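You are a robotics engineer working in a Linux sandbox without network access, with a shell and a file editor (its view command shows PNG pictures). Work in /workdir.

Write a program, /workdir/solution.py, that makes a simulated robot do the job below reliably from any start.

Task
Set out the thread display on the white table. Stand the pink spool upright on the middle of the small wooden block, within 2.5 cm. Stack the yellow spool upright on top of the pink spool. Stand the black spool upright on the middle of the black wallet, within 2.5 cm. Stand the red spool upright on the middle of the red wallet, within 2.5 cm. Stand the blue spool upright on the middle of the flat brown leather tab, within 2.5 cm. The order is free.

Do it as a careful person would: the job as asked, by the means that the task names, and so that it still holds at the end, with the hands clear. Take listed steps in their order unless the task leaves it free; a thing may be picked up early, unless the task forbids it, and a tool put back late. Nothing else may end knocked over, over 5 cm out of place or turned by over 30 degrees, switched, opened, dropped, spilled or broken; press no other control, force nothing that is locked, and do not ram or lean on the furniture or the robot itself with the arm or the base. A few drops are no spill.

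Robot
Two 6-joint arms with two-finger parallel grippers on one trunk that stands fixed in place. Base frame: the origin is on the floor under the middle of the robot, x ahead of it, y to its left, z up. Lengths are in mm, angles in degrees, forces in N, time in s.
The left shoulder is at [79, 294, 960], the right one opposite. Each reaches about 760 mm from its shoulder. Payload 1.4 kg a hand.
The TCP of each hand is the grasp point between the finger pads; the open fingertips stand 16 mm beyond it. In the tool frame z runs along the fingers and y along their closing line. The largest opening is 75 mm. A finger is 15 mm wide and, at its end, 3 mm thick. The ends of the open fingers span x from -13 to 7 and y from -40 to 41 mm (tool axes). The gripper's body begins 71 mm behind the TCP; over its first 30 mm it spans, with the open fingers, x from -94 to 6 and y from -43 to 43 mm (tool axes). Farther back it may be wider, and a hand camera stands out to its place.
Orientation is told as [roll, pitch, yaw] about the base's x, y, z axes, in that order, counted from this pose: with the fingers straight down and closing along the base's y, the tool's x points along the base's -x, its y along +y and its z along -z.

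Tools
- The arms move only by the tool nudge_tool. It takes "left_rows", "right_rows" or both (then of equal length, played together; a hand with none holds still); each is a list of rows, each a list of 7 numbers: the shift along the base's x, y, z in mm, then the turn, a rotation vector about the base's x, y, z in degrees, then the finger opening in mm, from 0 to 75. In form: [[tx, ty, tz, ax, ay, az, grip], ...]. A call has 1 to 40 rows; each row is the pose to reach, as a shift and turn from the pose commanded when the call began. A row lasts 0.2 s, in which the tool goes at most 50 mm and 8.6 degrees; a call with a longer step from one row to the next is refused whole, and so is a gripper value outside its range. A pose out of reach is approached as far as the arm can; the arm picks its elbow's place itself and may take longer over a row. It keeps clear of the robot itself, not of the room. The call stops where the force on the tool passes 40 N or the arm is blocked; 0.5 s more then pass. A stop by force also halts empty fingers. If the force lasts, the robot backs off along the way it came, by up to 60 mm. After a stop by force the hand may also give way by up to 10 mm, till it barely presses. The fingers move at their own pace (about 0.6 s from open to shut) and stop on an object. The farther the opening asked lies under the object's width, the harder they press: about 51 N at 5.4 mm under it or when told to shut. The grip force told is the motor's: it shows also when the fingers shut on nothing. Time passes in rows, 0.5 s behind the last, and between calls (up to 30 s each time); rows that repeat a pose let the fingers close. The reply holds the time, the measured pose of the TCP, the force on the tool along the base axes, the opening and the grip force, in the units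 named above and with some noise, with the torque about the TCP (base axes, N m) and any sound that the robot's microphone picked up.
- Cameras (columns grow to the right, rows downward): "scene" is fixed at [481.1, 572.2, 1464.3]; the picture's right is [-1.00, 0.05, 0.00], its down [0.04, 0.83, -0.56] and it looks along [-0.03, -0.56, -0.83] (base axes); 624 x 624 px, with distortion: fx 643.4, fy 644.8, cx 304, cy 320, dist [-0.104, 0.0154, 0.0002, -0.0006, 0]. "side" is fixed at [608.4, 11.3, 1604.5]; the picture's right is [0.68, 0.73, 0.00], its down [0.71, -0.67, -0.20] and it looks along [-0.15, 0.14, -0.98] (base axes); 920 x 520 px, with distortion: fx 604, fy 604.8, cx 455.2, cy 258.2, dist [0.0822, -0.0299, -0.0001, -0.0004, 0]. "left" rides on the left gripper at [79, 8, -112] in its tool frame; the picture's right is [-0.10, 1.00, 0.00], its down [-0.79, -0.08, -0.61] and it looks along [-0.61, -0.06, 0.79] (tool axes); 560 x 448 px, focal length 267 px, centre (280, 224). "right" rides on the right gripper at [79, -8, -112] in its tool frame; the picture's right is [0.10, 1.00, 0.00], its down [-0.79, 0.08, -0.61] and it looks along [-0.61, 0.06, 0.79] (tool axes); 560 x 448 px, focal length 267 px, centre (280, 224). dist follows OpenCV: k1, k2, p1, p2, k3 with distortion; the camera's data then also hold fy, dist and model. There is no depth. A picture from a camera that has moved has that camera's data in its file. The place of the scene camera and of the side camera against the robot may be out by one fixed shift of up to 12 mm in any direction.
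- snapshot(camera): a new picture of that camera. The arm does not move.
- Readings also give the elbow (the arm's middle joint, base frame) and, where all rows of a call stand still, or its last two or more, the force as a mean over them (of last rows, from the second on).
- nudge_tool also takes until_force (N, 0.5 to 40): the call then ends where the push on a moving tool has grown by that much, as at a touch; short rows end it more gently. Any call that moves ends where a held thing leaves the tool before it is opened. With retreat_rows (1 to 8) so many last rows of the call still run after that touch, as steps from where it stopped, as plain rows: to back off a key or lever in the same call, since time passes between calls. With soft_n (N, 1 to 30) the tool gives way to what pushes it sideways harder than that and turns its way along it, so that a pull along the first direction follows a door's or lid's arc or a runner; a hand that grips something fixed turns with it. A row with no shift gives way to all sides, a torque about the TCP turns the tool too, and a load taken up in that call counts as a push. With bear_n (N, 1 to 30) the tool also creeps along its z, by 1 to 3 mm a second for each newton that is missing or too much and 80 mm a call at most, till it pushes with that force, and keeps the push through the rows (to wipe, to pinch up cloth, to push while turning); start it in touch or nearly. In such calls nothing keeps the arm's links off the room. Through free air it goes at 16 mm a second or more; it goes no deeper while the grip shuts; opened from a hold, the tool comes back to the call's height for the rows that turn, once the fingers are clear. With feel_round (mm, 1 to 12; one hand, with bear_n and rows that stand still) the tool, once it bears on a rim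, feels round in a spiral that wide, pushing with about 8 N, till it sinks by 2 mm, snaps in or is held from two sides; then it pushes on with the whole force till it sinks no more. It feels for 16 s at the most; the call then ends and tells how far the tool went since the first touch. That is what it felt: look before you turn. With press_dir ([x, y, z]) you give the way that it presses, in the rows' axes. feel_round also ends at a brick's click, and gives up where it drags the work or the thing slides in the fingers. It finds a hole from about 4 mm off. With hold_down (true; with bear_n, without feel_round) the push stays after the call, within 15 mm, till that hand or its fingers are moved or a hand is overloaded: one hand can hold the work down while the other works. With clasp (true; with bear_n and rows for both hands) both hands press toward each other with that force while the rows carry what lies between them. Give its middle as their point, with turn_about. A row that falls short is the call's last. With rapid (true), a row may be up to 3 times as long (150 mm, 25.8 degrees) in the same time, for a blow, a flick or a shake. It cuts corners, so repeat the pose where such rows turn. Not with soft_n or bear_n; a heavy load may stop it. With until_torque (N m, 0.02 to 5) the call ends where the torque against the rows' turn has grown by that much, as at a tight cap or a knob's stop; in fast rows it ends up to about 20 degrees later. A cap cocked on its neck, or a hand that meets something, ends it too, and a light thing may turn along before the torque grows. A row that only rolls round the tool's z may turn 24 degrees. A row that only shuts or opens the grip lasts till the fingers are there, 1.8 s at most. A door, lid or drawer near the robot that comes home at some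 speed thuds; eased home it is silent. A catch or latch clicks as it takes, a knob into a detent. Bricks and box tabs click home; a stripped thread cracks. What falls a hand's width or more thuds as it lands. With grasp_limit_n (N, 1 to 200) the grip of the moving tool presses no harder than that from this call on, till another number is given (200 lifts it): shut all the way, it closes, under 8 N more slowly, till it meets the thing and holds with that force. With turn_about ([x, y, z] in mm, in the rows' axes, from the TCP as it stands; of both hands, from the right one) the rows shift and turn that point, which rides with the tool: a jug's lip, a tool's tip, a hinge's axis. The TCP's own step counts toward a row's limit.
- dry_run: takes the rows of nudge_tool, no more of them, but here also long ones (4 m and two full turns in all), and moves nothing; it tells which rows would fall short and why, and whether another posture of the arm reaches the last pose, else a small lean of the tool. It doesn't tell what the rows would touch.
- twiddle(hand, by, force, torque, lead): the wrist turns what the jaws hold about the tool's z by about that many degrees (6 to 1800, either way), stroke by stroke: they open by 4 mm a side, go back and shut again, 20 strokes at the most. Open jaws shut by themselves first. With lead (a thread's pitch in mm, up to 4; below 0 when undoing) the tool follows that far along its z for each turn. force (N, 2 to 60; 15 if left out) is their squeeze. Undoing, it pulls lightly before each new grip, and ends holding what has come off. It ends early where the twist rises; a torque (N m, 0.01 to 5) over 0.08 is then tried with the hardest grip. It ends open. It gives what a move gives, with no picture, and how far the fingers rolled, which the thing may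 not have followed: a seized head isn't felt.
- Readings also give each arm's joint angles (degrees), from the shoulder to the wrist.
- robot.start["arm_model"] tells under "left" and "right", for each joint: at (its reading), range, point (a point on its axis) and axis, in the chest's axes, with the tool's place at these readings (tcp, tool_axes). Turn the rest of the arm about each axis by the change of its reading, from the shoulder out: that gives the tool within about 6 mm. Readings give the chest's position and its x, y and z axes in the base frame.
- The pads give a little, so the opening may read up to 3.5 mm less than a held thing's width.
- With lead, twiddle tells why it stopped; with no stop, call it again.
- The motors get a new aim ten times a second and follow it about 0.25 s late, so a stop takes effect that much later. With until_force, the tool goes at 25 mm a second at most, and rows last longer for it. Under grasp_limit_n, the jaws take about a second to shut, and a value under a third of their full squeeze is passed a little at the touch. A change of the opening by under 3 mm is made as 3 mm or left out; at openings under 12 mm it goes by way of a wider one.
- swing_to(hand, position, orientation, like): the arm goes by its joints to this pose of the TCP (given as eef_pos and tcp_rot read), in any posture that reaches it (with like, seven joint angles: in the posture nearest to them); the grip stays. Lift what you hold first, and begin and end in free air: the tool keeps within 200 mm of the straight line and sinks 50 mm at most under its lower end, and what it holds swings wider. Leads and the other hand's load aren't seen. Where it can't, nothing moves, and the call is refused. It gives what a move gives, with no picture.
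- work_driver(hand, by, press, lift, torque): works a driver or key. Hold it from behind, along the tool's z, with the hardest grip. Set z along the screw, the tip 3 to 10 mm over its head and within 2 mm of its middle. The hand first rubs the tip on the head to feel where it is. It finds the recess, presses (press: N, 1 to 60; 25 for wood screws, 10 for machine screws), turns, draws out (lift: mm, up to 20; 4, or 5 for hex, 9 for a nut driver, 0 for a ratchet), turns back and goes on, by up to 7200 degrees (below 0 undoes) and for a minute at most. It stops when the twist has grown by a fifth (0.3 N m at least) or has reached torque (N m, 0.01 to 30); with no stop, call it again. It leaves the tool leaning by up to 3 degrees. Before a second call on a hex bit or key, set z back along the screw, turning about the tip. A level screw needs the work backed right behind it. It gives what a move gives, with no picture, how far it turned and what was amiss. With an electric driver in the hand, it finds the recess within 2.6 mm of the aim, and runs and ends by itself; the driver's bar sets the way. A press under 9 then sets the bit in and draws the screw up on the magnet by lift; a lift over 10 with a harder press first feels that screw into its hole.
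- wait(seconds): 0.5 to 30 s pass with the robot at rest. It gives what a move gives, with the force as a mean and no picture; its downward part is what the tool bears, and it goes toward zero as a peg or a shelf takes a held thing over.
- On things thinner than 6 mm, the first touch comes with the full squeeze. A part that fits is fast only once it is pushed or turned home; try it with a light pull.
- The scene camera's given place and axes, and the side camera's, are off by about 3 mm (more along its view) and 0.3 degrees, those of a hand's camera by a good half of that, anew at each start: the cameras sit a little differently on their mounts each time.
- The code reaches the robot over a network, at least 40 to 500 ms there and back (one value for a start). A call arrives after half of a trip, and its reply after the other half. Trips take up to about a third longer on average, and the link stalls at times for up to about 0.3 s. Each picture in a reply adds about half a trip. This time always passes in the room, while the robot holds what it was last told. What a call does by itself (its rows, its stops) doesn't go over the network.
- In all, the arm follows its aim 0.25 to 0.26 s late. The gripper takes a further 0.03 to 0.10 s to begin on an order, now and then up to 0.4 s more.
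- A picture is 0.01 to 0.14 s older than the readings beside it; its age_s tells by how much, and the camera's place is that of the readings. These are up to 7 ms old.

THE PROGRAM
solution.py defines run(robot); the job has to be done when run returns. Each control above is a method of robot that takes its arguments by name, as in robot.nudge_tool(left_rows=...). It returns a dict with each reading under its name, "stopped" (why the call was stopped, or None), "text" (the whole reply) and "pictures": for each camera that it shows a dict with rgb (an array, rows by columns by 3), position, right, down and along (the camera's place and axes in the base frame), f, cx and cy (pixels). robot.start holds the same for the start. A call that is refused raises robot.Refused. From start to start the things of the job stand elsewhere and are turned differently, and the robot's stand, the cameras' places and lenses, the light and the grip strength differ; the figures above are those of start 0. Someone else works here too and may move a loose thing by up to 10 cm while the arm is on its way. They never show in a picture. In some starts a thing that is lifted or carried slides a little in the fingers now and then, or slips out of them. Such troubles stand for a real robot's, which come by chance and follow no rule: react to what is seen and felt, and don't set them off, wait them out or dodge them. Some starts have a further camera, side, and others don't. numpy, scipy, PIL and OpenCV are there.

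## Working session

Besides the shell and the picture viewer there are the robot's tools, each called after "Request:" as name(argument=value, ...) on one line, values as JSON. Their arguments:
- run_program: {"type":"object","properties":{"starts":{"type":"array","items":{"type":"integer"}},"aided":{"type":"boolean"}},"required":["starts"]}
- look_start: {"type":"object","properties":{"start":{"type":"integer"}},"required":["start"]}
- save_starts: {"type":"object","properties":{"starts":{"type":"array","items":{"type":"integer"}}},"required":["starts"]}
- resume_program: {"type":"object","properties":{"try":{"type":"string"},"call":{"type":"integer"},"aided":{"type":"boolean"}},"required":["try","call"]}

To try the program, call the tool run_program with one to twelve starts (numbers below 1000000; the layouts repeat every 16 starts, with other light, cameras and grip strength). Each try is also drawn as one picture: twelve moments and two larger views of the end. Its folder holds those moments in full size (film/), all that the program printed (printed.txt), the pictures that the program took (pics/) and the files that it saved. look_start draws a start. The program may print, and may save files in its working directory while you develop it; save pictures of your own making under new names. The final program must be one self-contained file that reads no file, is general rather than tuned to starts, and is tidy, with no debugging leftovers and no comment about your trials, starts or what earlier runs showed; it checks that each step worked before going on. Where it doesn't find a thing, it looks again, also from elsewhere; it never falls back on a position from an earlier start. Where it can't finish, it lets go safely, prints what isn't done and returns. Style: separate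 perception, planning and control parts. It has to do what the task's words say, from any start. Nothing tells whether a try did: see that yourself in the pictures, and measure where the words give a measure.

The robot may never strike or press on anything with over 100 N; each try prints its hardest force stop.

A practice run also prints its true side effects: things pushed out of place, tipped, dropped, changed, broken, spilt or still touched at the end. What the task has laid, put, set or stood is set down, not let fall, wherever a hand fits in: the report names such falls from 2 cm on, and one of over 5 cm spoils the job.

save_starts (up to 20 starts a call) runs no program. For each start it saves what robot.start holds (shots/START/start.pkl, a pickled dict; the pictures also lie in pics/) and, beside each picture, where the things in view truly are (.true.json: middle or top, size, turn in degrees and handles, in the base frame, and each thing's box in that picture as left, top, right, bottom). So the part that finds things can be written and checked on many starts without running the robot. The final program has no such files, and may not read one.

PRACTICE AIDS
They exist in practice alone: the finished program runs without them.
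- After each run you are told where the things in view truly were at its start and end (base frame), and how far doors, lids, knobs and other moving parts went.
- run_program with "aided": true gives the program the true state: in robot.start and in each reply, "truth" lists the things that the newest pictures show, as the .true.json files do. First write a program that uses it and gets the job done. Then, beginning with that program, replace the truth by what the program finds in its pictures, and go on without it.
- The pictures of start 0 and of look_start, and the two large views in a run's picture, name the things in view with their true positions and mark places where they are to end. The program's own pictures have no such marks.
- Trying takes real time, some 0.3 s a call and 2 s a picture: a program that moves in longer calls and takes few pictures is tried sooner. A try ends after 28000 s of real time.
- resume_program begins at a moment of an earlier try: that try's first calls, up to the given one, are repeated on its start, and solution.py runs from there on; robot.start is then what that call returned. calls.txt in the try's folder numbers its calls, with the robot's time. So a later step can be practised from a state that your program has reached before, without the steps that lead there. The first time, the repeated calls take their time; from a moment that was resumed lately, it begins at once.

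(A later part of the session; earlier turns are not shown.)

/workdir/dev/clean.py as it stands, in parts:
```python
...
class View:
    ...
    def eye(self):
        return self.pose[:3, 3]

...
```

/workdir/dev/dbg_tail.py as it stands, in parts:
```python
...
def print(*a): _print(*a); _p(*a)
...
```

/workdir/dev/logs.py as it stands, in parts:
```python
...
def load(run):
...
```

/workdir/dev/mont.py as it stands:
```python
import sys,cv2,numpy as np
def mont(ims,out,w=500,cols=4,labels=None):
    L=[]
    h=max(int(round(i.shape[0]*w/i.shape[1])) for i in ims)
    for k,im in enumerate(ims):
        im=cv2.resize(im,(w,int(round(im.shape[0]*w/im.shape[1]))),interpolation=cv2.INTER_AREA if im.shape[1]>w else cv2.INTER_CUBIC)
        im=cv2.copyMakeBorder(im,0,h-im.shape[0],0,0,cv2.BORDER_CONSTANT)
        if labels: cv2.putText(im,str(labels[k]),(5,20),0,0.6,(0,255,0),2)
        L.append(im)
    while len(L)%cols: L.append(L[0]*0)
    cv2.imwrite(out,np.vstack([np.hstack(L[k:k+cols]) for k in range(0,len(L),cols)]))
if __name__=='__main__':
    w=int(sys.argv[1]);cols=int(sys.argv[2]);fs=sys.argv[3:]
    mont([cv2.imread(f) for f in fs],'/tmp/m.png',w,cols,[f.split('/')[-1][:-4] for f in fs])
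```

Request:
run_program(starts=[316,344,60009,60010,60011,60015,70000,70008,70012,70013,70006,70001])

```text
start 316: the program ran to its end; ended at 294 s after 152 calls; force stops 0; side effects: none; picture: runs/030_start316/film.png
truly, at the start (base frame, mm): thread spool middle [432.0, 77.0, 678.0], turned 78.0 degrees; wooden riser block middle [550.0, 170.0, 695.0], turned -142.0 degrees; thread spool middle [425.0, -16.0, 678.0], turned -10.0 degrees; thread spool middle [558.0, 3.0, 678.0], turned -179.0 degrees; leather wallet middle [670.0, 10.0, 662.0], turned 180.0 degrees; thread spool middle [530.0, -117.0, 678.0], turned -39.0 degrees; leather wallet middle [670.0, -120.0, 662.0], turned 180.0 degrees; thread spool middle [430.0, -140.0, 678.0], turned 23.0 degrees; leather cuff tab middle [409.0, -203.0, 651.0], turned -116.0 degrees; trainer middle [592.0, 415.0, 1023.0], turned -52.0 degrees; loafer middle [455.0, -410.0, 692.0], turned -48.0 degrees
truly, at the end (base frame, mm): thread spool middle [557.0, 170.0, 768.0], turned 93.0 degrees; wooden riser block middle [550.0, 170.0, 695.0], turned -142.0 degrees; thread spool middle [555.0, 172.0, 824.0], turned 10.0 degrees; thread spool middle [688.0, 61.0, 701.0], turned -163.0 degrees; leather wallet middle [688.0, 58.0, 662.0], turned 180.0 degrees; thread spool middle [672.0, -122.0, 701.0], turned -67.0 degrees; leather wallet middle [670.0, -120.0, 662.0], turned 180.0 degrees; thread spool middle [411.0, -204.0, 681.0], turned -6.0 degrees; leather cuff tab middle [409.0, -203.0, 651.0], turned -116.0 degrees; loafer middle [455.0, -410.0, 692.0], turned -48.0 degrees; trainer middle [592.0, 415.0, 1023.0], turned -52.0 degrees; slipper middle [615.0, -310.0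, 690.0], turned -40.0 degrees
Taking the red spool with the right hand.
Setting the red spool on the red wallet.
Taking the black spool with the left hand.
Setting the black spool on the black wallet.
Setback: the black wallet is not where it was.
Setting the black spool on the black wallet.
Taking the blue spool with the left hand.
Setting the blue spool on the leather tab.
Taking the pink spool with the left hand.
Setting the pink spool on the wooden block.
Taking the yellow spool with the left hand.
Setting the yellow spool on the pink spool.
All five spools stand in their places.

start 344: the program ran to its end; ended at 300 s after 161 calls; force stops 0; side effects: none; picture: runs/030_start344/film.png
truly, at the start (base frame, mm): thread spool middle [415.0, 69.0, 678.0], turned 178.0 degrees; wooden riser block middle [550.0, 170.0, 695.0], turned -142.0 degrees; thread spool middle [420.0, -40.0, 678.0], turned 180.0 degrees; thread spool middle [554.0, -12.0, 678.0], turned -145.0 degrees; leather wallet middle [694.0, 6.0, 662.0], turned 97.0 degrees; thread spool middle [539.0, -111.0, 678.0], turned 75.0 degrees; leather wallet middle [670.0, -120.0, 662.0], turned 180.0 degrees; thread spool middle [423.0, -128.0, 678.0], turned 53.0 degrees; leather cuff tab middle [440.0, -200.0, 651.0], turned 180.0 degrees; trainer middle [592.0, 415.0, 1023.0], turned -52.0 degrees; loafer middle [455.0, -410.0, 692.0], turned -48.0 degrees; slipper middle [615.0, -310.0, 690.0], turned -40.0 degrees; pair of denim shorts middle [400.0, 650.0, 631.0], its own corners [[510.0, 743.0, 652.0], [358.0, 749.0, 552.0], [355.0, 552.0, 553.0], [513.0, 552.0, 651.0]], 61% lying open
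truly, at the end (base frame, mm): thread spool middle [558.0, 169.0, 768.0], turned -163.0 degrees; wooden riser block middle [550.0, 170.0, 695.0], turned -142.0 degrees; thread spool middle [558.0, 168.0, 824.0], turned -143.0 degrees; thread spool middle [696.0, 9.0, 701.0], turned 168.0 degrees; leather wallet middle [694.0, 6.0, 662.0], turned 97.0 degrees; thread spool middle [677.0, -123.0, 701.0], turned 89.0 degrees; leather wallet middle [670.0, -120.0, 662.0], turned 180.0 degrees; thread spool middle [440.0, -201.0, 681.0], turned 56.0 degrees; leather cuff tab middle [440.0, -200.0, 651.0], turned 180.0 degrees; loafer middle [455.0, -410.0, 692.0], turned -48.0 degrees; trainer middle [592.0, 415.0, 1023.0], turned -52.0 degrees; slipper middle [615.0, -310.0, 690.0], turned -40.0 degrees
Taking the red spool with the right hand.
Setback: the red spool is not where it was.
Taking the red spool with the right hand.
Setting the red spool on the red wallet.
Taking the black spool with the right hand.
Setting the black spool on the black wallet.
Taking the blue spool with the left hand.
Setting the blue spool on the leather tab.
Taking the pink spool with the left hand.
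Setting the pink spool on the wooden block.
Taking the yellow spool with the left hand.
Setting the yellow spool on the pink spool.
All five spools stand in their places.

start 60009: the program ran to its end; ended at 335 s after 151 calls; force stops 0; side effects: none; picture: runs/030_start60009/film.png
truly, at the start (base frame, mm): thread spool middle [437.0, 44.0, 678.0], turned -87.0 degrees; wooden riser block middle [550.0, 170.0, 695.0], turned -142.0 degrees; thread spool middle [427.0, -44.0, 678.0], turned -89.0 degrees; thread spool middle [551.0, -18.0, 678.0], turned -64.0 degrees; leather wallet middle [670.0, 10.0, 662.0], turned 180.0 degrees; thread spool middle [538.0, -107.0, 678.0], turned -99.0 degrees; leather wallet middle [670.0, -120.0, 662.0], turned 180.0 degrees; thread spool middle [435.0, -126.0, 678.0], turned 76.0 degrees; leather cuff tab middle [440.0, -200.0, 651.0], turned 180.0 degrees; trainer middle [592.0, 415.0, 1023.0], turned -52.0 degrees; loafer middle [455.0, -410.0, 692.0], turned -48.0 degrees
truly, at the end (base frame, mm): thread spool middle [562.0, 233.0, 768.0], turned -43.0 degrees; wooden riser block middle [555.0, 233.0, 695.0], turned -142.0 degrees; thread spool middle [564.0, 233.0, 824.0], turned -52.0 degrees; thread spool middle [666.0, 6.0, 701.0], turned -112.0 degrees; leather wallet middle [670.0, 10.0, 662.0], turned 180.0 degrees; thread spool middle [668.0, -121.0, 701.0], turned -121.0 degrees; leather wallet middle [670.0, -120.0, 662.0], turned 180.0 degrees; thread spool middle [442.0, -202.0, 681.0], turned 80.0 degrees; leather cuff tab middle [440.0, -200.0, 651.0], turned 180.0 degrees; loafer middle [455.0, -410.0, 692.0], turned -48.0 degrees; trainer middle [592.0, 415.0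, 1023.0], turned -52.0 degrees; slipper middle [615.0, -310.0, 690.0], turned -40.0 degrees
Taking the red spool with the right hand.
Setting the red spool on the red wallet.
Taking the black spool with the right hand.
Setting the black spool on the black wallet.
Taking the blue spool with the left hand.
Setting the blue spool on the leather tab.
Taking the pink spool with the left hand.
Setting the pink spool on the wooden block.
Setback: the wooden block is not where it was.
Setting the pink spool on the wooden block.
Taking the yellow spool with the left hand.
Setting the yellow spool on the pink spool.
All five spools stand in their places.

start 60010: the program ran to its end; ended at 286 s after 163 calls; force stops 0; side effects: none; picture: runs/030_start60010/film.png
truly, at the start (base frame, mm): thread spool middle [420.0, 84.0, 678.0], turned -72.0 degrees; wooden riser block middle [550.0, 170.0, 695.0], turned -142.0 degrees; thread spool middle [440.0, 1.0, 678.0], turned 89.0 degrees; thread spool middle [531.0, 17.0, 678.0], turned 47.0 degrees; leather wallet middle [682.0, 19.0, 662.0], turned 8.0 degrees; thread spool middle [533.0, -119.0, 678.0], turned -77.0 degrees; leather wallet middle [670.0, -120.0, 662.0], turned 180.0 degrees; thread spool middle [427.0, -115.0, 678.0], turned -118.0 degrees; leather cuff tab middle [440.0, -200.0, 651.0], turned 180.0 degrees; trainer middle [592.0, 415.0, 1023.0], turned -52.0 degrees; loafer middle [455.0, -410.0, 692.0], turned -48.0 degrees; slipper middle [615.0, -310.0, 690.0], turned -40.0 degrees
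truly, at the end (base frame, mm): thread spool middle [555.0, 168.0, 768.0], turned -54.0 degrees; wooden riser block middle [550.0, 170.0, 695.0], turned -142.0 degrees; thread spool middle [556.0, 170.0, 824.0], turned 120.0 degrees; thread spool middle [683.0, 18.0, 701.0], turned -9.0 degrees; leather wallet middle [682.0, 19.0, 662.0], turned 8.0 degrees; thread spool middle [673.0, -122.0, 701.0], turned -91.0 degrees; leather wallet middle [670.0, -120.0, 662.0], turned 180.0 degrees; thread spool middle [441.0, -203.0, 681.0], turned -148.0 degrees; leather cuff tab middle [440.0, -200.0, 651.0], turned 180.0 degrees; loafer middle [455.0, -410.0, 692.0], turned -48.0 degrees; trainer middle [592.0, 415.0, 1023.0], turned -52.0 degrees; slipper middle [615.0, -310.0, 690.0], turned -40.0 degrees
Taking the red spool with the right hand.
Setting the red spool on the red wallet.
Taking the black spool with the right hand.
Setting the black spool on the black wallet.
Taking the blue spool with the left hand.
Setback: the blue spool is not where it was.
Taking the blue spool with the left hand.
Setting the blue spool on the leather tab.
Taking the pink spool with the left hand.
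Setting the pink spool on the wooden block.
Taking the yellow spool with the left hand.
Setting the yellow spool on the pink spool.
All five spools stand in their places.

start 60011: the program ran to its end; ended at 253 s after 147 calls; force stops 0; side effects: none; picture: runs/030_start60011/film.png
truly, at the start (base frame, mm): thread spool middle [394.0, 139.0, 678.0], turned -67.0 degrees; wooden riser block middle [550.0, 220.0, 695.0], turned -142.0 degrees; thread spool middle [413.0, 34.0, 678.0], turned -179.0 degrees; thread spool middle [520.0, 68.0, 678.0], turned 171.0 degrees; leather wallet middle [652.0, 76.0, 662.0], turned 180.0 degrees; thread spool middle [486.0, -44.0, 678.0], turned 35.0 degrees; leather wallet middle [670.0, -70.0, 662.0], turned 180.0 degrees; thread spool middle [405.0, -60.0, 678.0], turned 152.0 degrees; leather cuff tab middle [440.0, -150.0, 651.0], turned 180.0 degrees; loafer middle [455.0, -360.0, 692.0], turned -48.0 degrees; trainer middle [592.0, 465.0, 1023.0], turned -52.0 degrees
truly, at the end (base frame, mm): thread spool middle [558.0, 220.0, 768.0], turned -50.0 degrees; wooden riser block middle [550.0, 220.0, 695.0], turned -142.0 degrees; thread spool middle [559.0, 219.0, 824.0], turned -152.0 degrees; thread spool middle [656.0, 76.0, 701.0], turned 170.0 degrees; leather wallet middle [652.0, 76.0, 662.0], turned 180.0 degrees; thread spool middle [677.0, -71.0, 701.0], turned 14.0 degrees; leather wallet middle [670.0, -70.0, 662.0], turned 180.0 degrees; thread spool middle [443.0, -153.0, 681.0], turned 149.0 degrees; leather cuff tab middle [440.0, -150.0, 651.0], turned 180.0 degrees; loafer middle [455.0, -360.0, 692.0], turned -48.0 degrees; trainer middle [592.0, 465.0, 1023.0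], turned -52.0 degrees; slipper middle [615.0, -260.0, 690.0], turned -40.0 degrees
Taking the red spool with the right hand.
Setting the red spool on the red wallet.
Taking the black spool with the left hand.
Setting the black spool on the black wallet.
Taking the blue spool with the left hand.
Setting the blue spool on the leather tab.
Taking the pink spool with the left hand.
Setting the pink spool on the wooden block.
Taking the yellow spool with the left hand.
Setting the yellow spool on the pink spool.
All five spools stand in their places.

start 60015: the program ran to its end; ended at 302 s after 151 calls; force stops 0; side effects: none; picture: runs/030_start60015/film.png
truly, at the start (base frame, mm): thread spool middle [429.0, 152.0, 678.0], turned -30.0 degrees; wooden riser block middle [550.0, 220.0, 695.0], turned -142.0 degrees; thread spool middle [430.0, 25.0, 678.0], turned 0.0 degrees; thread spool middle [538.0, 87.0, 678.0], turned -75.0 degrees; leather wallet middle [724.0, 90.0, 662.0], turned -30.0 degrees; thread spool middle [498.0, -36.0, 678.0], turned -156.0 degrees; leather wallet middle [670.0, -70.0, 662.0], turned 180.0 degrees; thread spool middle [430.0, -74.0, 678.0], turned -29.0 degrees; leather cuff tab middle [440.0, -150.0, 651.0], turned 180.0 degrees; trainer middle [592.0, 465.0, 1023.0], turned -52.0 degrees; loafer middle [455.0, -360.0, 692.0], turned -48.0 degrees
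truly, at the end (base frame, mm): thread spool middle [556.0, 220.0, 768.0], turned -15.0 degrees; wooden riser block middle [550.0, 220.0, 695.0], turned -142.0 degrees; thread spool middle [557.0, 219.0, 824.0], turned 27.0 degrees; thread spool middle [726.0, 90.0, 701.0], turned -126.0 degrees; leather wallet middle [724.0, 90.0, 662.0], turned -30.0 degrees; thread spool middle [665.0, -75.0, 701.0], turned 162.0 degrees; leather wallet middle [670.0, -70.0, 662.0], turned 180.0 degrees; thread spool middle [441.0, -152.0, 681.0], turned -17.0 degrees; leather cuff tab middle [440.0, -150.0, 651.0], turned 180.0 degrees; loafer middle [455.0, -360.0, 692.0], turned -48.0 degrees; trainer middle [592.0, 465.0, 1023.0], turned -52.0 degrees; slipper middle [615.0, -260.0, 690.0], turned -40.0 degrees
Taking the red spool with the right hand.
Setting the red spool on the red wallet.
Taking the black spool with the left hand.
Setting the black spool on the black wallet.
Taking the blue spool with the left hand.
Setting the blue spool on the leather tab.
Taking the pink spool with the left hand.
Setting the pink spool on the wooden block.
Taking the yellow spool with the left hand.
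Setting the yellow spool on the pink spool.
All five spools stand in their places.

start 70000: the program ran to its end; ended at 283 s after 163 calls; force stops 0; side effects: none; picture: runs/030_start70000/film.png
truly, at the start (base frame, mm): thread spool middle [470.0, 180.0, 678.0], turned 46.0 degrees; wooden riser block middle [600.0, 270.0, 695.0], turned -142.0 degrees; thread spool middle [463.0, 67.0, 678.0], turned -171.0 degrees; thread spool middle [574.0, 120.0, 678.0], turned -83.0 degrees; leather wallet middle [726.0, 112.0, 662.0], turned -85.0 degrees; thread spool middle [557.0, -13.0, 678.0], turned -39.0 degrees; leather wallet middle [720.0, -20.0, 662.0], turned -180.0 degrees; thread spool middle [470.0, -20.0, 678.0], turned 180.0 degrees; leather cuff tab middle [490.0, -100.0, 651.0], turned -180.0 degrees; trainer middle [642.0, 515.0, 1023.0], turned -52.0 degrees
truly, at the end (base frame, mm): thread spool middle [601.0, 271.0, 768.0], turned 42.0 degrees; wooden riser block middle [600.0, 270.0, 695.0], turned -142.0 degrees; thread spool middle [600.0, 272.0, 824.0], turned -151.0 degrees; thread spool middle [721.0, 113.0, 701.0], turned -95.0 degrees; leather wallet middle [726.0, 112.0, 662.0], turned -85.0 degrees; thread spool middle [721.0, -24.0, 701.0], turned -48.0 degrees; leather wallet middle [720.0, -20.0, 662.0], turned -180.0 degrees; thread spool middle [493.0, -102.0, 681.0], turned -176.0 degrees; leather cuff tab middle [490.0, -100.0, 651.0], turned 180.0 degrees; loafer middle [505.0, -310.0, 692.0], turned -48.0 degrees; trainer middle [642.0, 515.0, 1023.0], turned -52.0 degrees; slipper middle [665.0, -210.0, 690.0], turned -40.0 degrees
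Taking the red spool with the right hand.
Setting the red spool on the red wallet.
Taking the black spool with the left hand.
Setting the black spool on the black wallet.
Taking the blue spool with the left hand.
Setting the blue spool on the leather tab.
Taking the pink spool with the left hand.
Setting the pink spool on the wooden block.
Taking the yellow spool with the left hand.
Setting the yellow spool on the pink spool.
All five spools stand in their places.

start 70008: the program ran to its end; ended at 251 s after 138 calls; force stops 0; side effects: none; picture: runs/030_start70008/film.png
truly, at the start (base frame, mm): thread spool middle [415.0, 69.0, 678.0], turned 178.0 degrees; wooden riser block middle [550.0, 170.0, 695.0], turned -142.0 degrees; thread spool middle [420.0, -40.0, 678.0], turned 180.0 degrees; thread spool middle [554.0, -12.0, 678.0], turned -145.0 degrees; leather wallet middle [694.0, 6.0, 662.0], turned 97.0 degrees; thread spool middle [539.0, -111.0, 678.0], turned 75.0 degrees; leather wallet middle [670.0, -120.0, 662.0], turned 180.0 degrees; thread spool middle [423.0, -128.0, 678.0], turned 53.0 degrees; leather cuff tab middle [440.0, -200.0, 651.0], turned 180.0 degrees; trainer middle [592.0, 415.0, 1023.0], turned -52.0 degrees; loafer middle [455.0, -410.0, 692.0], turned -48.0 degrees
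truly, at the end (base frame, mm): thread spool middle [554.0, 171.0, 768.0], turned -163.0 degrees; wooden riser block middle [550.0, 170.0, 695.0], turned -142.0 degrees; thread spool middle [556.0, 172.0, 824.0], turned -153.0 degrees; thread spool middle [685.0, 7.0, 701.0], turned 169.0 degrees; leather wallet middle [694.0, 6.0, 662.0], turned 97.0 degrees; thread spool middle [675.0, -119.0, 701.0], turned 62.0 degrees; leather wallet middle [670.0, -120.0, 662.0], turned 180.0 degrees; thread spool middle [442.0, -204.0, 681.0], turned 50.0 degrees; leather cuff tab middle [440.0, -200.0, 651.0], turned 180.0 degrees; loafer middle [455.0, -410.0, 692.0], turned -48.0 degrees; trainer middle [592.0, 415.0, 1023.0], turned -52.0 degrees; slipper middle [615.0, -310.0, 690.0], turned -40.0 degrees
Taking the red spool with the right hand.
Setting the red spool on the red wallet.
Taking the black spool with the right hand.
Setting the black spool on the black wallet.
Taking the blue spool with the left hand.
Setting the blue spool on the leather tab.
Taking the pink spool with the left hand.
Setting the pink spool on the wooden block.
Taking the yellow spool with the left hand.
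Setting the yellow spool on the pink spool.
All five spools stand in their places.

start 70012: the program ran to its end; ended at 269 s after 145 calls; force stops 0; side effects: none; picture: runs/030_start70012/film.png
truly, at the start (base frame, mm): thread spool middle [432.0, 77.0, 678.0], turned 78.0 degrees; wooden riser block middle [550.0, 170.0, 695.0], turned -142.0 degrees; thread spool middle [425.0, -16.0, 678.0], turned -10.0 degrees; thread spool middle [558.0, 3.0, 678.0], turned -179.0 degrees; leather wallet middle [670.0, 10.0, 662.0], turned 180.0 degrees; thread spool middle [530.0, -117.0, 678.0], turned -39.0 degrees; leather wallet middle [670.0, -120.0, 662.0], turned 180.0 degrees; thread spool middle [430.0, -140.0, 678.0], turned 23.0 degrees; leather cuff tab middle [409.0, -203.0, 651.0], turned -116.0 degrees; trainer middle [592.0, 415.0, 1023.0], turned -52.0 degrees; loafer middle [455.0, -410.0, 692.0], turned -48.0 degrees
truly, at the end (base frame, mm): thread spool middle [555.0, 171.0, 768.0], turned 94.0 degrees; wooden riser block middle [550.0, 170.0, 695.0], turned -142.0 degrees; thread spool middle [556.0, 168.0, 824.0], turned 10.0 degrees; thread spool middle [668.0, 6.0, 701.0], turned 137.0 degrees; leather wallet middle [670.0, 10.0, 662.0], turned 180.0 degrees; thread spool middle [671.0, -123.0, 701.0], turned -14.0 degrees; leather wallet middle [670.0, -120.0, 662.0], turned 180.0 degrees; thread spool middle [411.0, -206.0, 681.0], turned 3.0 degrees; leather cuff tab middle [409.0, -203.0, 651.0], turned -116.0 degrees; loafer middle [455.0, -410.0, 692.0], turned -48.0 degrees; trainer middle [592.0, 415.0, 1023.0], turned -52.0 degrees; slipper middle [615.0, -310.0, 690.0], turned -40.0 degrees
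Taking the red spool with the right hand.
Setting the red spool on the red wallet.
Taking the black spool with the right hand.
Setting the black spool on the black wallet.
Taking the blue spool with the left hand.
Setting the blue spool on the leather tab.
Taking the pink spool with the left hand.
Setting the pink spool on the wooden block.
Taking the yellow spool with the left hand.
Setting the yellow spool on the pink spool.
All five spools stand in their places.

start 70013: the program ran to its end; ended at 258 s after 139 calls; force stops 0; side effects: none; picture: runs/030_start70013/film.png
truly, at the start (base frame, mm): thread spool middle [476.0, 86.0, 678.0], turned 81.0 degrees; wooden riser block middle [600.0, 170.0, 695.0], turned -142.0 degrees; thread spool middle [473.0, -35.0, 678.0], turned 0.0 degrees; thread spool middle [611.0, 2.0, 678.0], turned 109.0 degrees; leather wallet middle [720.0, 10.0, 662.0], turned 180.0 degrees; thread spool middle [612.0, -116.0, 678.0], turned -32.0 degrees; leather wallet middle [720.0, -120.0, 662.0], turned 180.0 degrees; thread spool middle [474.0, -105.0, 678.0], turned 84.0 degrees; leather cuff tab middle [490.0, -200.0, 651.0], turned 180.0 degrees; trainer middle [642.0, 415.0, 1023.0], turned -52.0 degrees; loafer middle [505.0, -410.0, 692.0], turned -48.0 degrees
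truly, at the end (base frame, mm): thread spool middle [605.0, 168.0, 768.0], turned 88.0 degrees; wooden riser block middle [600.0, 170.0, 695.0], turned -142.0 degrees; thread spool middle [604.0, 169.0, 824.0], turned 25.0 degrees; thread spool middle [717.0, 6.0, 701.0], turned 67.0 degrees; leather wallet middle [720.0, 10.0, 662.0], turned 180.0 degrees; thread spool middle [725.0, -121.0, 701.0], turned -34.0 degrees; leather wallet middle [720.0, -120.0, 662.0], turned 180.0 degrees; thread spool middle [490.0, -201.0, 681.0], turned 49.0 degrees; leather cuff tab middle [490.0, -200.0, 651.0], turned 180.0 degrees; loafer middle [505.0, -410.0, 692.0], turned -48.0 degrees; trainer middle [642.0, 415.0, 1023.0], turned -52.0 degrees
Taking the red spool with the right hand.
Setting the red spool on the red wallet.
Taking the blue spool with the right hand.
Setting the blue spool on the leather tab.
Taking the pink spool with the left hand.
Setting the pink spool on the wooden block.
Taking the yellow spool with the left hand.
Setting the yellow spool on the pink spool.
Taking the black spool with the right hand.
Setting the black spool on the black wallet.
All five spools stand in their places.

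start 70006: the program ran to its end; ended at 285 s after 154 calls; force stops 0; side effects: none; picture: runs/030_start70006/film.png
truly, at the start (base frame, mm): thread spool middle [430.0, 113.0, 678.0], turned -64.0 degrees; wooden riser block middle [550.0, 220.0, 695.0], turned -142.0 degrees; thread spool middle [420.0, 10.0, 678.0], turned 180.0 degrees; thread spool middle [541.0, 62.0, 678.0], turned 143.0 degrees; leather wallet middle [705.0, 97.0, 662.0], turned 82.0 degrees; thread spool middle [522.0, -70.0, 678.0], turned 133.0 degrees; leather wallet middle [670.0, -70.0, 662.0], turned 180.0 degrees; thread spool middle [420.0, -70.0, 678.0], turned 180.0 degrees; leather cuff tab middle [440.0, -150.0, 651.0], turned 180.0 degrees; trainer middle [592.0, 465.0, 1023.0], turned -52.0 degrees; loafer middle [455.0, -360.0, 692.0], turned -48.0 degrees
truly, at the end (base frame, mm): thread spool middle [569.0, 300.0, 768.0], turned -4.0 degrees; wooden riser block middle [565.0, 296.0, 695.0], turned -142.0 degrees; thread spool middle [569.0, 301.0, 824.0], turned -148.0 degrees; thread spool middle [701.0, 98.0, 701.0], turned 144.0 degrees; leather wallet middle [705.0, 97.0, 662.0], turned 82.0 degrees; thread spool middle [677.0, -73.0, 701.0], turned 125.0 degrees; leather wallet middle [670.0, -70.0, 662.0], turned 180.0 degrees; thread spool middle [441.0, -151.0, 681.0], turned -168.0 degrees; leather cuff tab middle [440.0, -150.0, 651.0], turned 180.0 degrees; loafer middle [455.0, -360.0, 692.0], turned -48.0 degrees; trainer middle [593.0, 465.0, 1023.0], turned -52.0 degrees; slipper middle [615.0, -260.0, 690.0], turned -40.0 degrees
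Taking the red spool with the right hand.
Setting the red spool on the red wallet.
Taking the black spool with the left hand.
Setting the black spool on the black wallet.
Taking the blue spool with the left hand.
Setting the blue spool on the leather tab.
Taking the pink spool with the left hand.
Setting the pink spool on the wooden block.
Setback: the wooden block is not where it was.
Setting the pink spool on the wooden block.
Taking the yellow spool with the left hand.
Setting the yellow spool on the pink spool.
All five spools stand in their places.

start 70001: the program ran to its end; ended at 327 s after 154 calls; force stops 0; side effects: none; picture: runs/030_start70001/film.png
truly, at the start (base frame, mm): thread spool middle [420.0, 194.0, 678.0], turned -50.0 degrees; wooden riser block middle [550.0, 270.0, 695.0], turned -142.0 degrees; thread spool middle [420.0, 60.0, 678.0], turned 180.0 degrees; thread spool middle [519.0, 90.0, 678.0], turned -122.0 degrees; leather wallet middle [670.0, 110.0, 662.0], turned 180.0 degrees; thread spool middle [534.0, -28.0, 678.0], turned -8.0 degrees; leather wallet middle [670.0, -20.0, 662.0], turned 180.0 degrees; thread spool middle [420.0, -20.0, 678.0], turned 180.0 degrees; leather cuff tab middle [407.0, -102.0, 651.0], turned 45.0 degrees; trainer middle [592.0, 515.0, 1023.0], turned -52.0 degrees; loafer middle [455.0, -310.0, 692.0], turned -48.0 degrees
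truly, at the end (base frame, mm): thread spool middle [554.0, 272.0, 768.0], turned -39.0 degrees; wooden riser block middle [550.0, 270.0, 695.0], turned -142.0 degrees; thread spool middle [554.0, 272.0, 824.0], turned -149.0 degrees; thread spool middle [675.0, 111.0, 701.0], turned -130.0 degrees; leather wallet middle [670.0, 110.0, 662.0], turned 180.0 degrees; thread spool middle [678.0, -20.0, 701.0], turned -4.0 degrees; leather wallet middle [670.0, -20.0, 662.0], turned 180.0 degrees; thread spool middle [409.0, -103.0, 681.0], turned 173.0 degrees; leather cuff tab middle [407.0, -102.0, 651.0], turned 45.0 degrees; loafer middle [455.0, -310.0, 692.0], turned -48.0 degrees; trainer middle [592.0, 515.0, 1023.0], turned -52.0 degrees; slipper middle [615.0, -210.0, 690.0], turned -40.0 degrees
Taking the red spool with the right hand.
Setting the red spool on the red wallet.
Taking the black spool with the left hand.
Setting the black spool on the black wallet.
Taking the blue spool with the left hand.
Setback: the blue spool is not where it was.
Taking the blue spool with the left hand.
Setting the blue spool on the leather tab.
Taking the pink spool with the left hand.
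Setting the pink spool on the wooden block.
Taking the yellow spool with the left hand.
Setting the yellow spool on the pink spool.
All five spools stand in their places.
```

```bash
cd /workdir && python3 - <<'E'
import glob,cv2,sys
sys.path.insert(0,'dev')
from mont import mont
ims=[];labs=[]
for run,idx in (('030_start344',(1,2)),('029_start60006',(3,4)),('030_start60010',(3,4)),('030_start70001',(3,4))):
    fs=sorted(glob.glob(f'runs/{run}/pics/*_scene.png'))
    for i in idx:
        im=cv2.imread(fs[i]); h=im.shape[0]; ims.append(im[int(h*.3):]); labs.append(run[9:]+' '+fs[i].split('/')[-1][:3])
mont(ims,'/tmp/m.png',480,4,labs)
E
ls runs/030_start70006/film
```

```text
00_0s.png
01_39s.png
02_59s.png
03_77s.png
04_103s.png
05_125s.png
06_146s.png
07_172s.png
08_192s.png
09_240s.png
10_270s.png
11_285s.png
```

View /tmp/m.png

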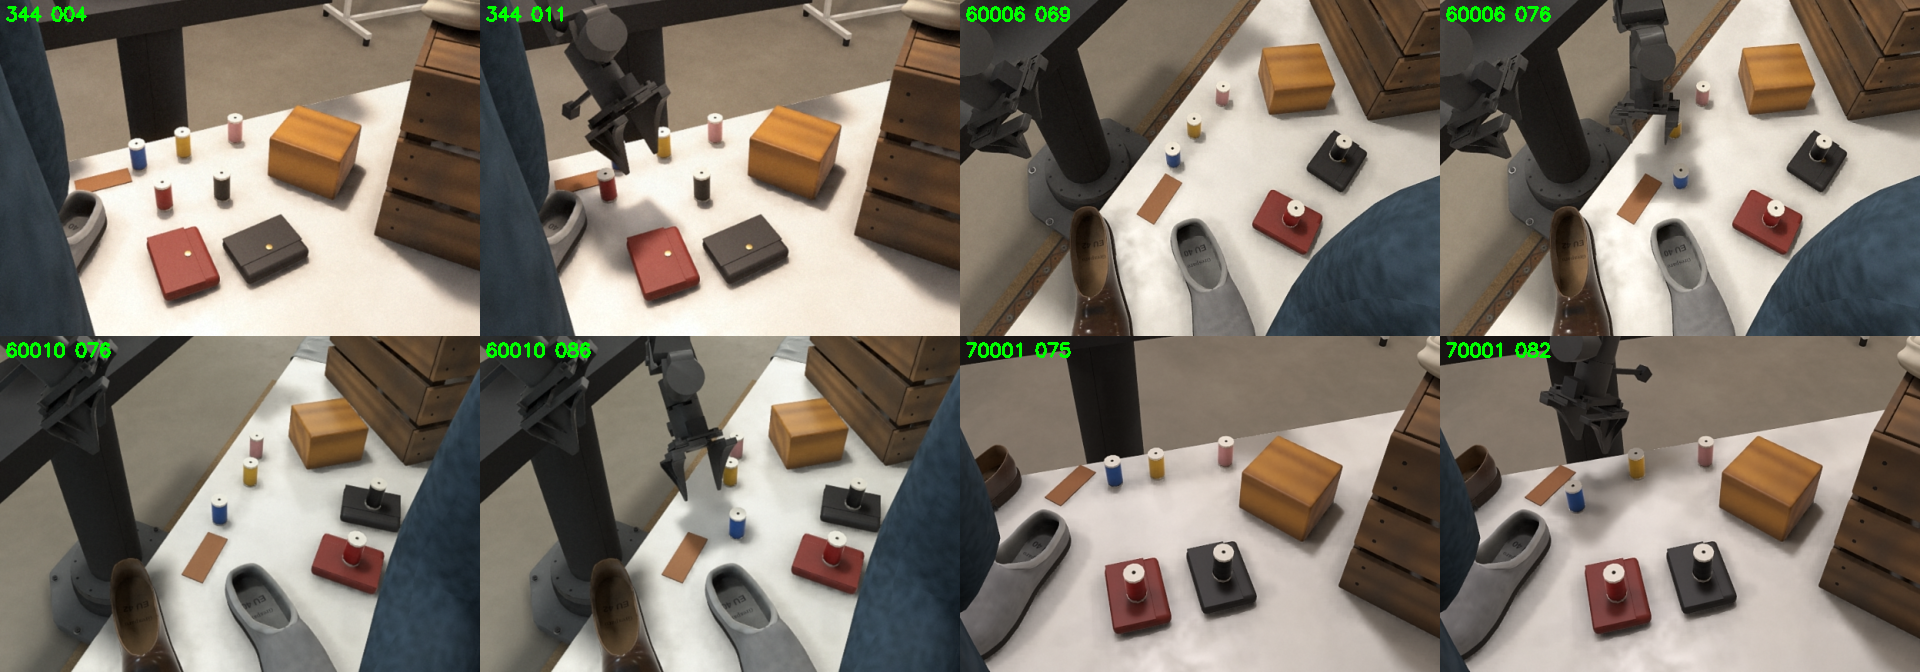

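View /workdir/runs/030_start70006/film.png

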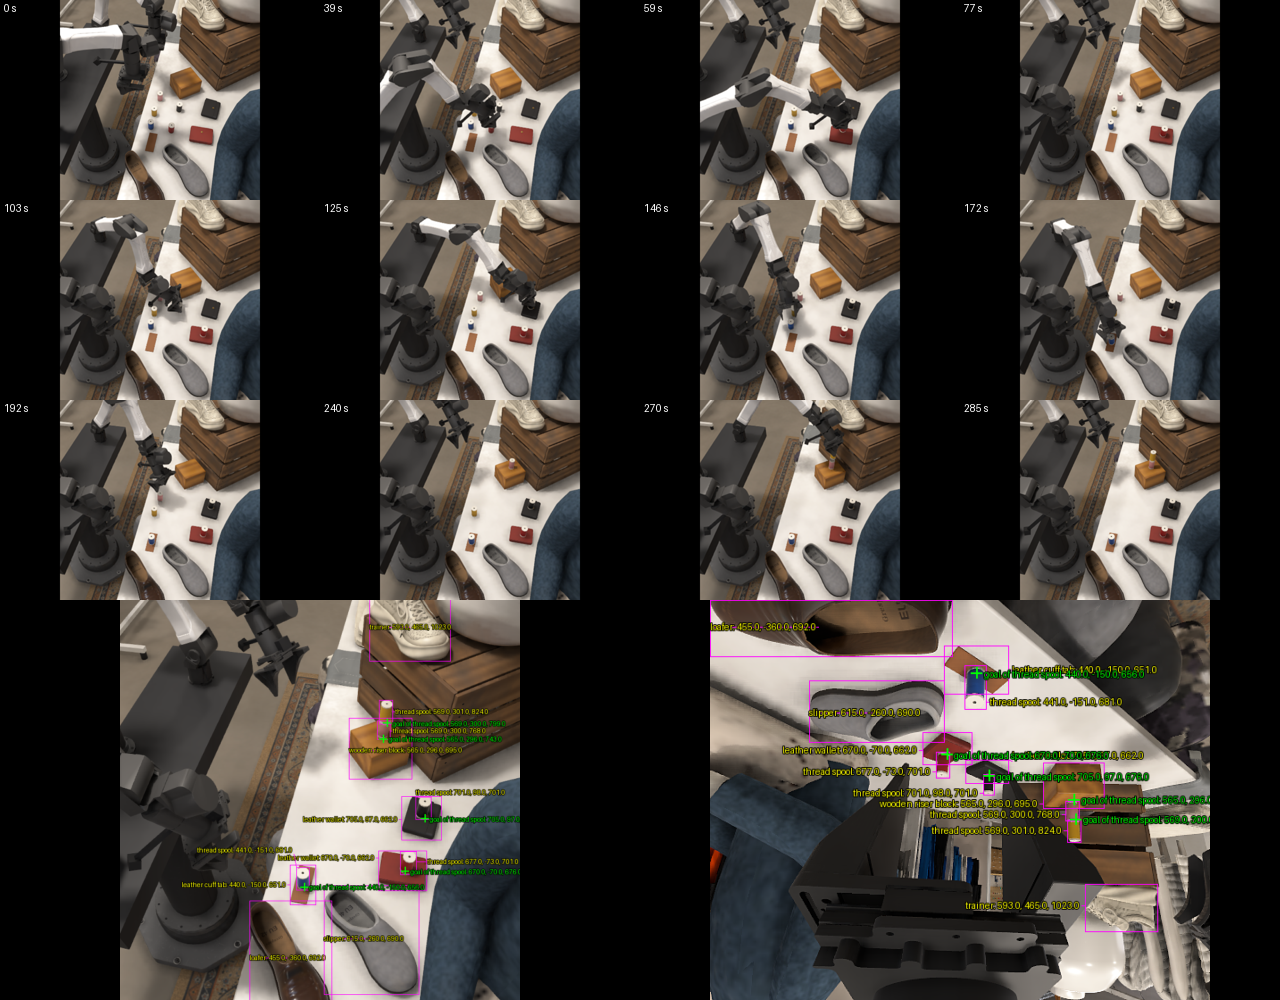

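```bash
cd /workdir && python3 - <<'E'
import glob,cv2,sys,json,numpy as np
sys.path.insert(0,'dev')
from mont import mont
d='runs/030_start70006/pics/'
def proj(j,p):
    q=np.array(p)-j['position']; z=q@j['along']; return np.array([q@j['right'],q@j['down']])/z*j['f']+[j['cx'],j['cy']]
for cam in ('scene','side'):
    fs=sorted(glob.glob(d+'*_%s.png'%cam)); j=json.load(open(fs[0][:-3]+'json')); im=cv2.imread(fs[1],0).astype(np.float32)
    for tag,p in (('trainer',[592,465,1010]),('crate',[640,420,850]),('slipper',[615,-260,690])):
        c=proj(j,p).astype(int); x0,y0=np.clip(c-40,6,np.array(im.shape[::-1])-86)
        if (np.abs(c-[x0+40,y0+40])>40).any(): continue
        out=[]
        for f in fs[1:]:
            b=cv2.imread(f,0).astype(np.float32); W=np.eye(2,3,dtype=np.float32); W[:,2]=5
            try: r,W=cv2.findTransformECC(im[y0:y0+80,x0:x0+80],b[y0-5:y0+85,x0-5:x0+85],W,cv2.MOTION_TRANSLATION); out.append('%s:(%.2f,%.2f r%.2f)'%(f[-len(cam)-8:-len(cam)-5],*(W[:,2]-5),r))
            except cv2.error: out.append('?')
        print(cam,tag,' '.join(out))
fs=sorted(glob.glob(d+'*_left.png')); fs=[f for f in fs if int(f.split('/')[-1][:3])>=112]
for f in fs: print(f.split('/')[-1],json.load(open(f[:-3]+'json'))['position'],np.round(json.load(open(f[:-3]+'json'))['along'],2))
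mont([cv2.imread('runs/030_start70006/film/'+n) for n in ('09_240s.png','10_270s.png')],'/tmp/m.png',750,2)
E
```

```text
scene trainer 004:(-0.00,-0.02 r1.00) 039:(0.01,-0.03 r1.00) 081:(0.00,-0.04 r1.00) 113:(-0.01,-0.03 r1.00) 132:(0.31,-0.14 r0.97) 149:(-0.00,-0.02 r1.00) 178:(0.41,-0.23 r1.00)
scene crate 004:(0.06,0.05 r1.00) 039:(0.06,0.03 r1.00) 081:(0.04,0.05 r1.00) 113:(0.06,0.03 r1.00) 132:(0.40,0.13 r0.90) 149:(0.05,0.04 r0.99) 178:(-0.02,-0.10 r0.99)
scene slipper 004:(0.01,-0.01 r1.00) 039:(-0.02,-0.05 r1.00) 081:(-0.05,-0.05 r1.00) 113:(-0.04,-0.05 r1.00) 132:(-0.01,-0.12 r1.00) 149:(-0.02,-0.05 r1.00) 178:(-0.01,-0.05 r1.00)
side trainer 005:(0.00,0.01 r1.00) 040:(0.01,0.03 r1.00) 082:(0.00,0.01 r1.00) 114:(0.00,0.02 r1.00) 133:(0.00,0.00 r1.00) 150:(-0.01,0.03 r1.00) 179:(0.61,0.86 r0.99)
side crate 005:(0.02,0.03 r1.00) 040:(0.00,0.04 r1.00) 082:(0.02,0.02 r1.00) 114:(0.01,0.04 r1.00) 133:(0.06,0.18 r1.00) 150:(0.03,0.04 r1.00) 179:(0.60,0.94 r1.00)
side slipper 005:(-0.01,0.01 r1.00) 040:(0.01,0.02 r1.00) 082:(-0.01,0.02 r1.00) 114:(0.01,-0.00 r1.00) 133:(-0.04,0.11 r1.00) 150:(-0.01,-0.02 r1.00) 179:(0.00,-0.02 r1.00)
115_left.png [204.2, 318.1, 961.1] [ 0.79 -0.54 -0.3 ]
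119_left.png [325.2, 178.9, 815.3] [ 0.78 -0.48 -0.41]
121_left.png [324.2, 173.9, 790.1] [ 0.79 -0.47 -0.38]
123_left.png [324.3, 174.1, 746.1] [ 0.79 -0.47 -0.39]
128_left.png [322.9, 174.4, 755.1] [ 0.79 -0.47 -0.39]
130_left.png [432.1, 247.5, 874.6] [ 0.91 -0.21 -0.37]
134_left.png [432.2, 248.2, 901.9] [ 0.9  -0.21 -0.37]
137_left.png [457.9, 243.1, 875.0] [ 0.83  0.43 -0.37]
140_left.png [459.5, 240.0, 846.3] [ 0.82  0.43 -0.38]
142_left.png [459.5, 239.9, 835.2] [ 0.82  0.43 -0.37]
146_left.png [459.7, 238.6, 885.7] [ 0.81  0.44 -0.38]
151_left.png [202.3, 314.1, 960.7] [ 0.78 -0.54 -0.31]
154_left.png [308.5, 85.1, 802.1] [ 0.79 -0.56 -0.27]
156_left.png [316.0, 80.3, 771.0] [ 0.8  -0.55 -0.24]
159_left.png [313.9, 83.2, 725.6] [ 0.8  -0.55 -0.25]
163_left.png [314.6, 82.8, 735.5] [ 0.8  -0.55 -0.25]
165_left.png [439.7, 308.7, 909.8] [ 0.97 -0.06 -0.24]
169_left.png [438.4, 305.7, 882.8] [ 0.97 -0.06 -0.25]
171_left.png [439.9, 305.7, 874.0] [ 0.97 -0.06 -0.25]
175_left.png [438.1, 305.2, 925.5] [ 0.97 -0.06 -0.25]
180_left.png [201.9, 315.8, 962.3] [ 0.79 -0.53 -0.32]
```

View /tmp/m.png

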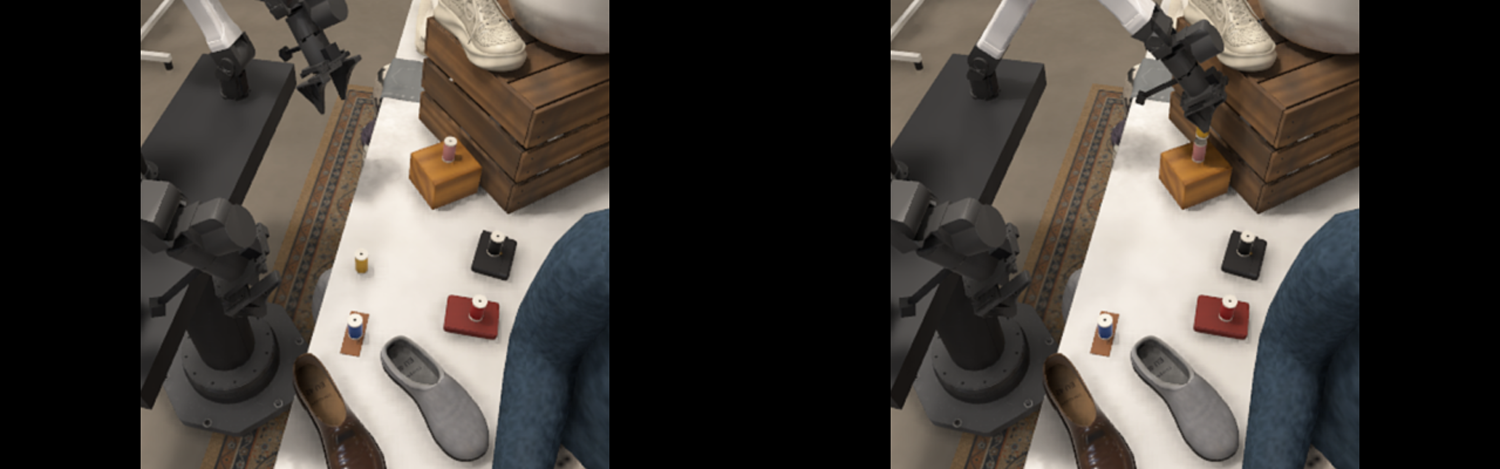

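Request:
save_starts(starts=[70006,60009])

```text
shots/70006: start.pkl, pics/000_scene.true.json, pics/000_right.true.json, pics/000_left.true.json, pics/000_side.true.json
shots/60009: start.pkl, pics/000_scene.true.json, pics/000_right.true.json, pics/000_left.true.json, pics/000_side.true.json
```

```bash
cd /workdir/dev && cat t13.py; cat ../runs/030_start70006/pics/149_scene.json; ls ../runs/030_start70006/pics | grep scene.png | tr '\n' ' '
```

```text
# layered clutter maps from the first two surveys of logged runs
import sys,logs,numpy as np
exec(open('clean.py').read())
def one(a):
    run,drop=a; log=logs.load(run); st=log[0][2]
    if drop: st={**st,'pictures':{c:p for c,p in st['pictures'].items() if c!='side'}}
    w=World(st); w.survey([w.view(c,p) for c,p in sorted(st['pictures'].items(),key=lambda x:x[0] in SIDES)]); vs=[]
    for k,a,r in log[1:]:
        if k=='snapshot':
            c=a['camera']
            if c in st['pictures']: vs.append(w.view(c,r['pictures'][c]))
            if c=='right': break
        else: w.take_readings(r)
    w.survey(vs); h=(w.clutter.gaps==0).sum(-1)
    im=np.array([[255,255,255],[150,255,150],[255,255,0],[255,150,0],[255,0,0]],np.uint8)[h]
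    im[int((w.clutter.front_edge-280)/4)]=0
    for n,p in w.poses().items(): im[SHAPES[n].distance(place_points(np.linalg.inv(p),GRID*[1,1,0]+middle_of(n,p)*UP))<0]=(0,0,200)
    im=cv2.resize(im[::-1,::-1].copy(),None,fx=1.5,fy=1.5,interpolation=0); cv2.putText(im,run+' noside'*drop,(3,230),0,.4,(0,0,0)); return np.pad(im,((2,2),(2,2),(0,0)))
if __name__=='__main__':
    from multiprocessing import Pool
    from PIL import Image
    cv2.setNumThreads(1)
    with Pool(2) as p: ims=p.map(one,[(r,d) for r in sys.argv[1:] for d in (0,1)],1)
    Image.fromarray(np.vstack([np.hstack(ims[i:i+4]) for i in range(0,len(ims),4)])).save('/tmp/m.png')
{"position": [576.6, -688.4, 1687.2], "right": [0.9784, 0.2066, 0.0], "down": [0.1626, -0.7701, -0.6168], "along": [-0.1274, 0.6035, -0.7871], "f": 760.7, "cx": 304.0, "cy": 320.0, "fy": 762.4, "dist": [-0.104, 0.0154, 0.0002, -0.0006, 0], "model": "radial", "age_s": 0.063}000_scene.png 004_scene.png 039_scene.png 081_scene.png 113_scene.png 132_scene.png 149_scene.png 178_scene.png 
```

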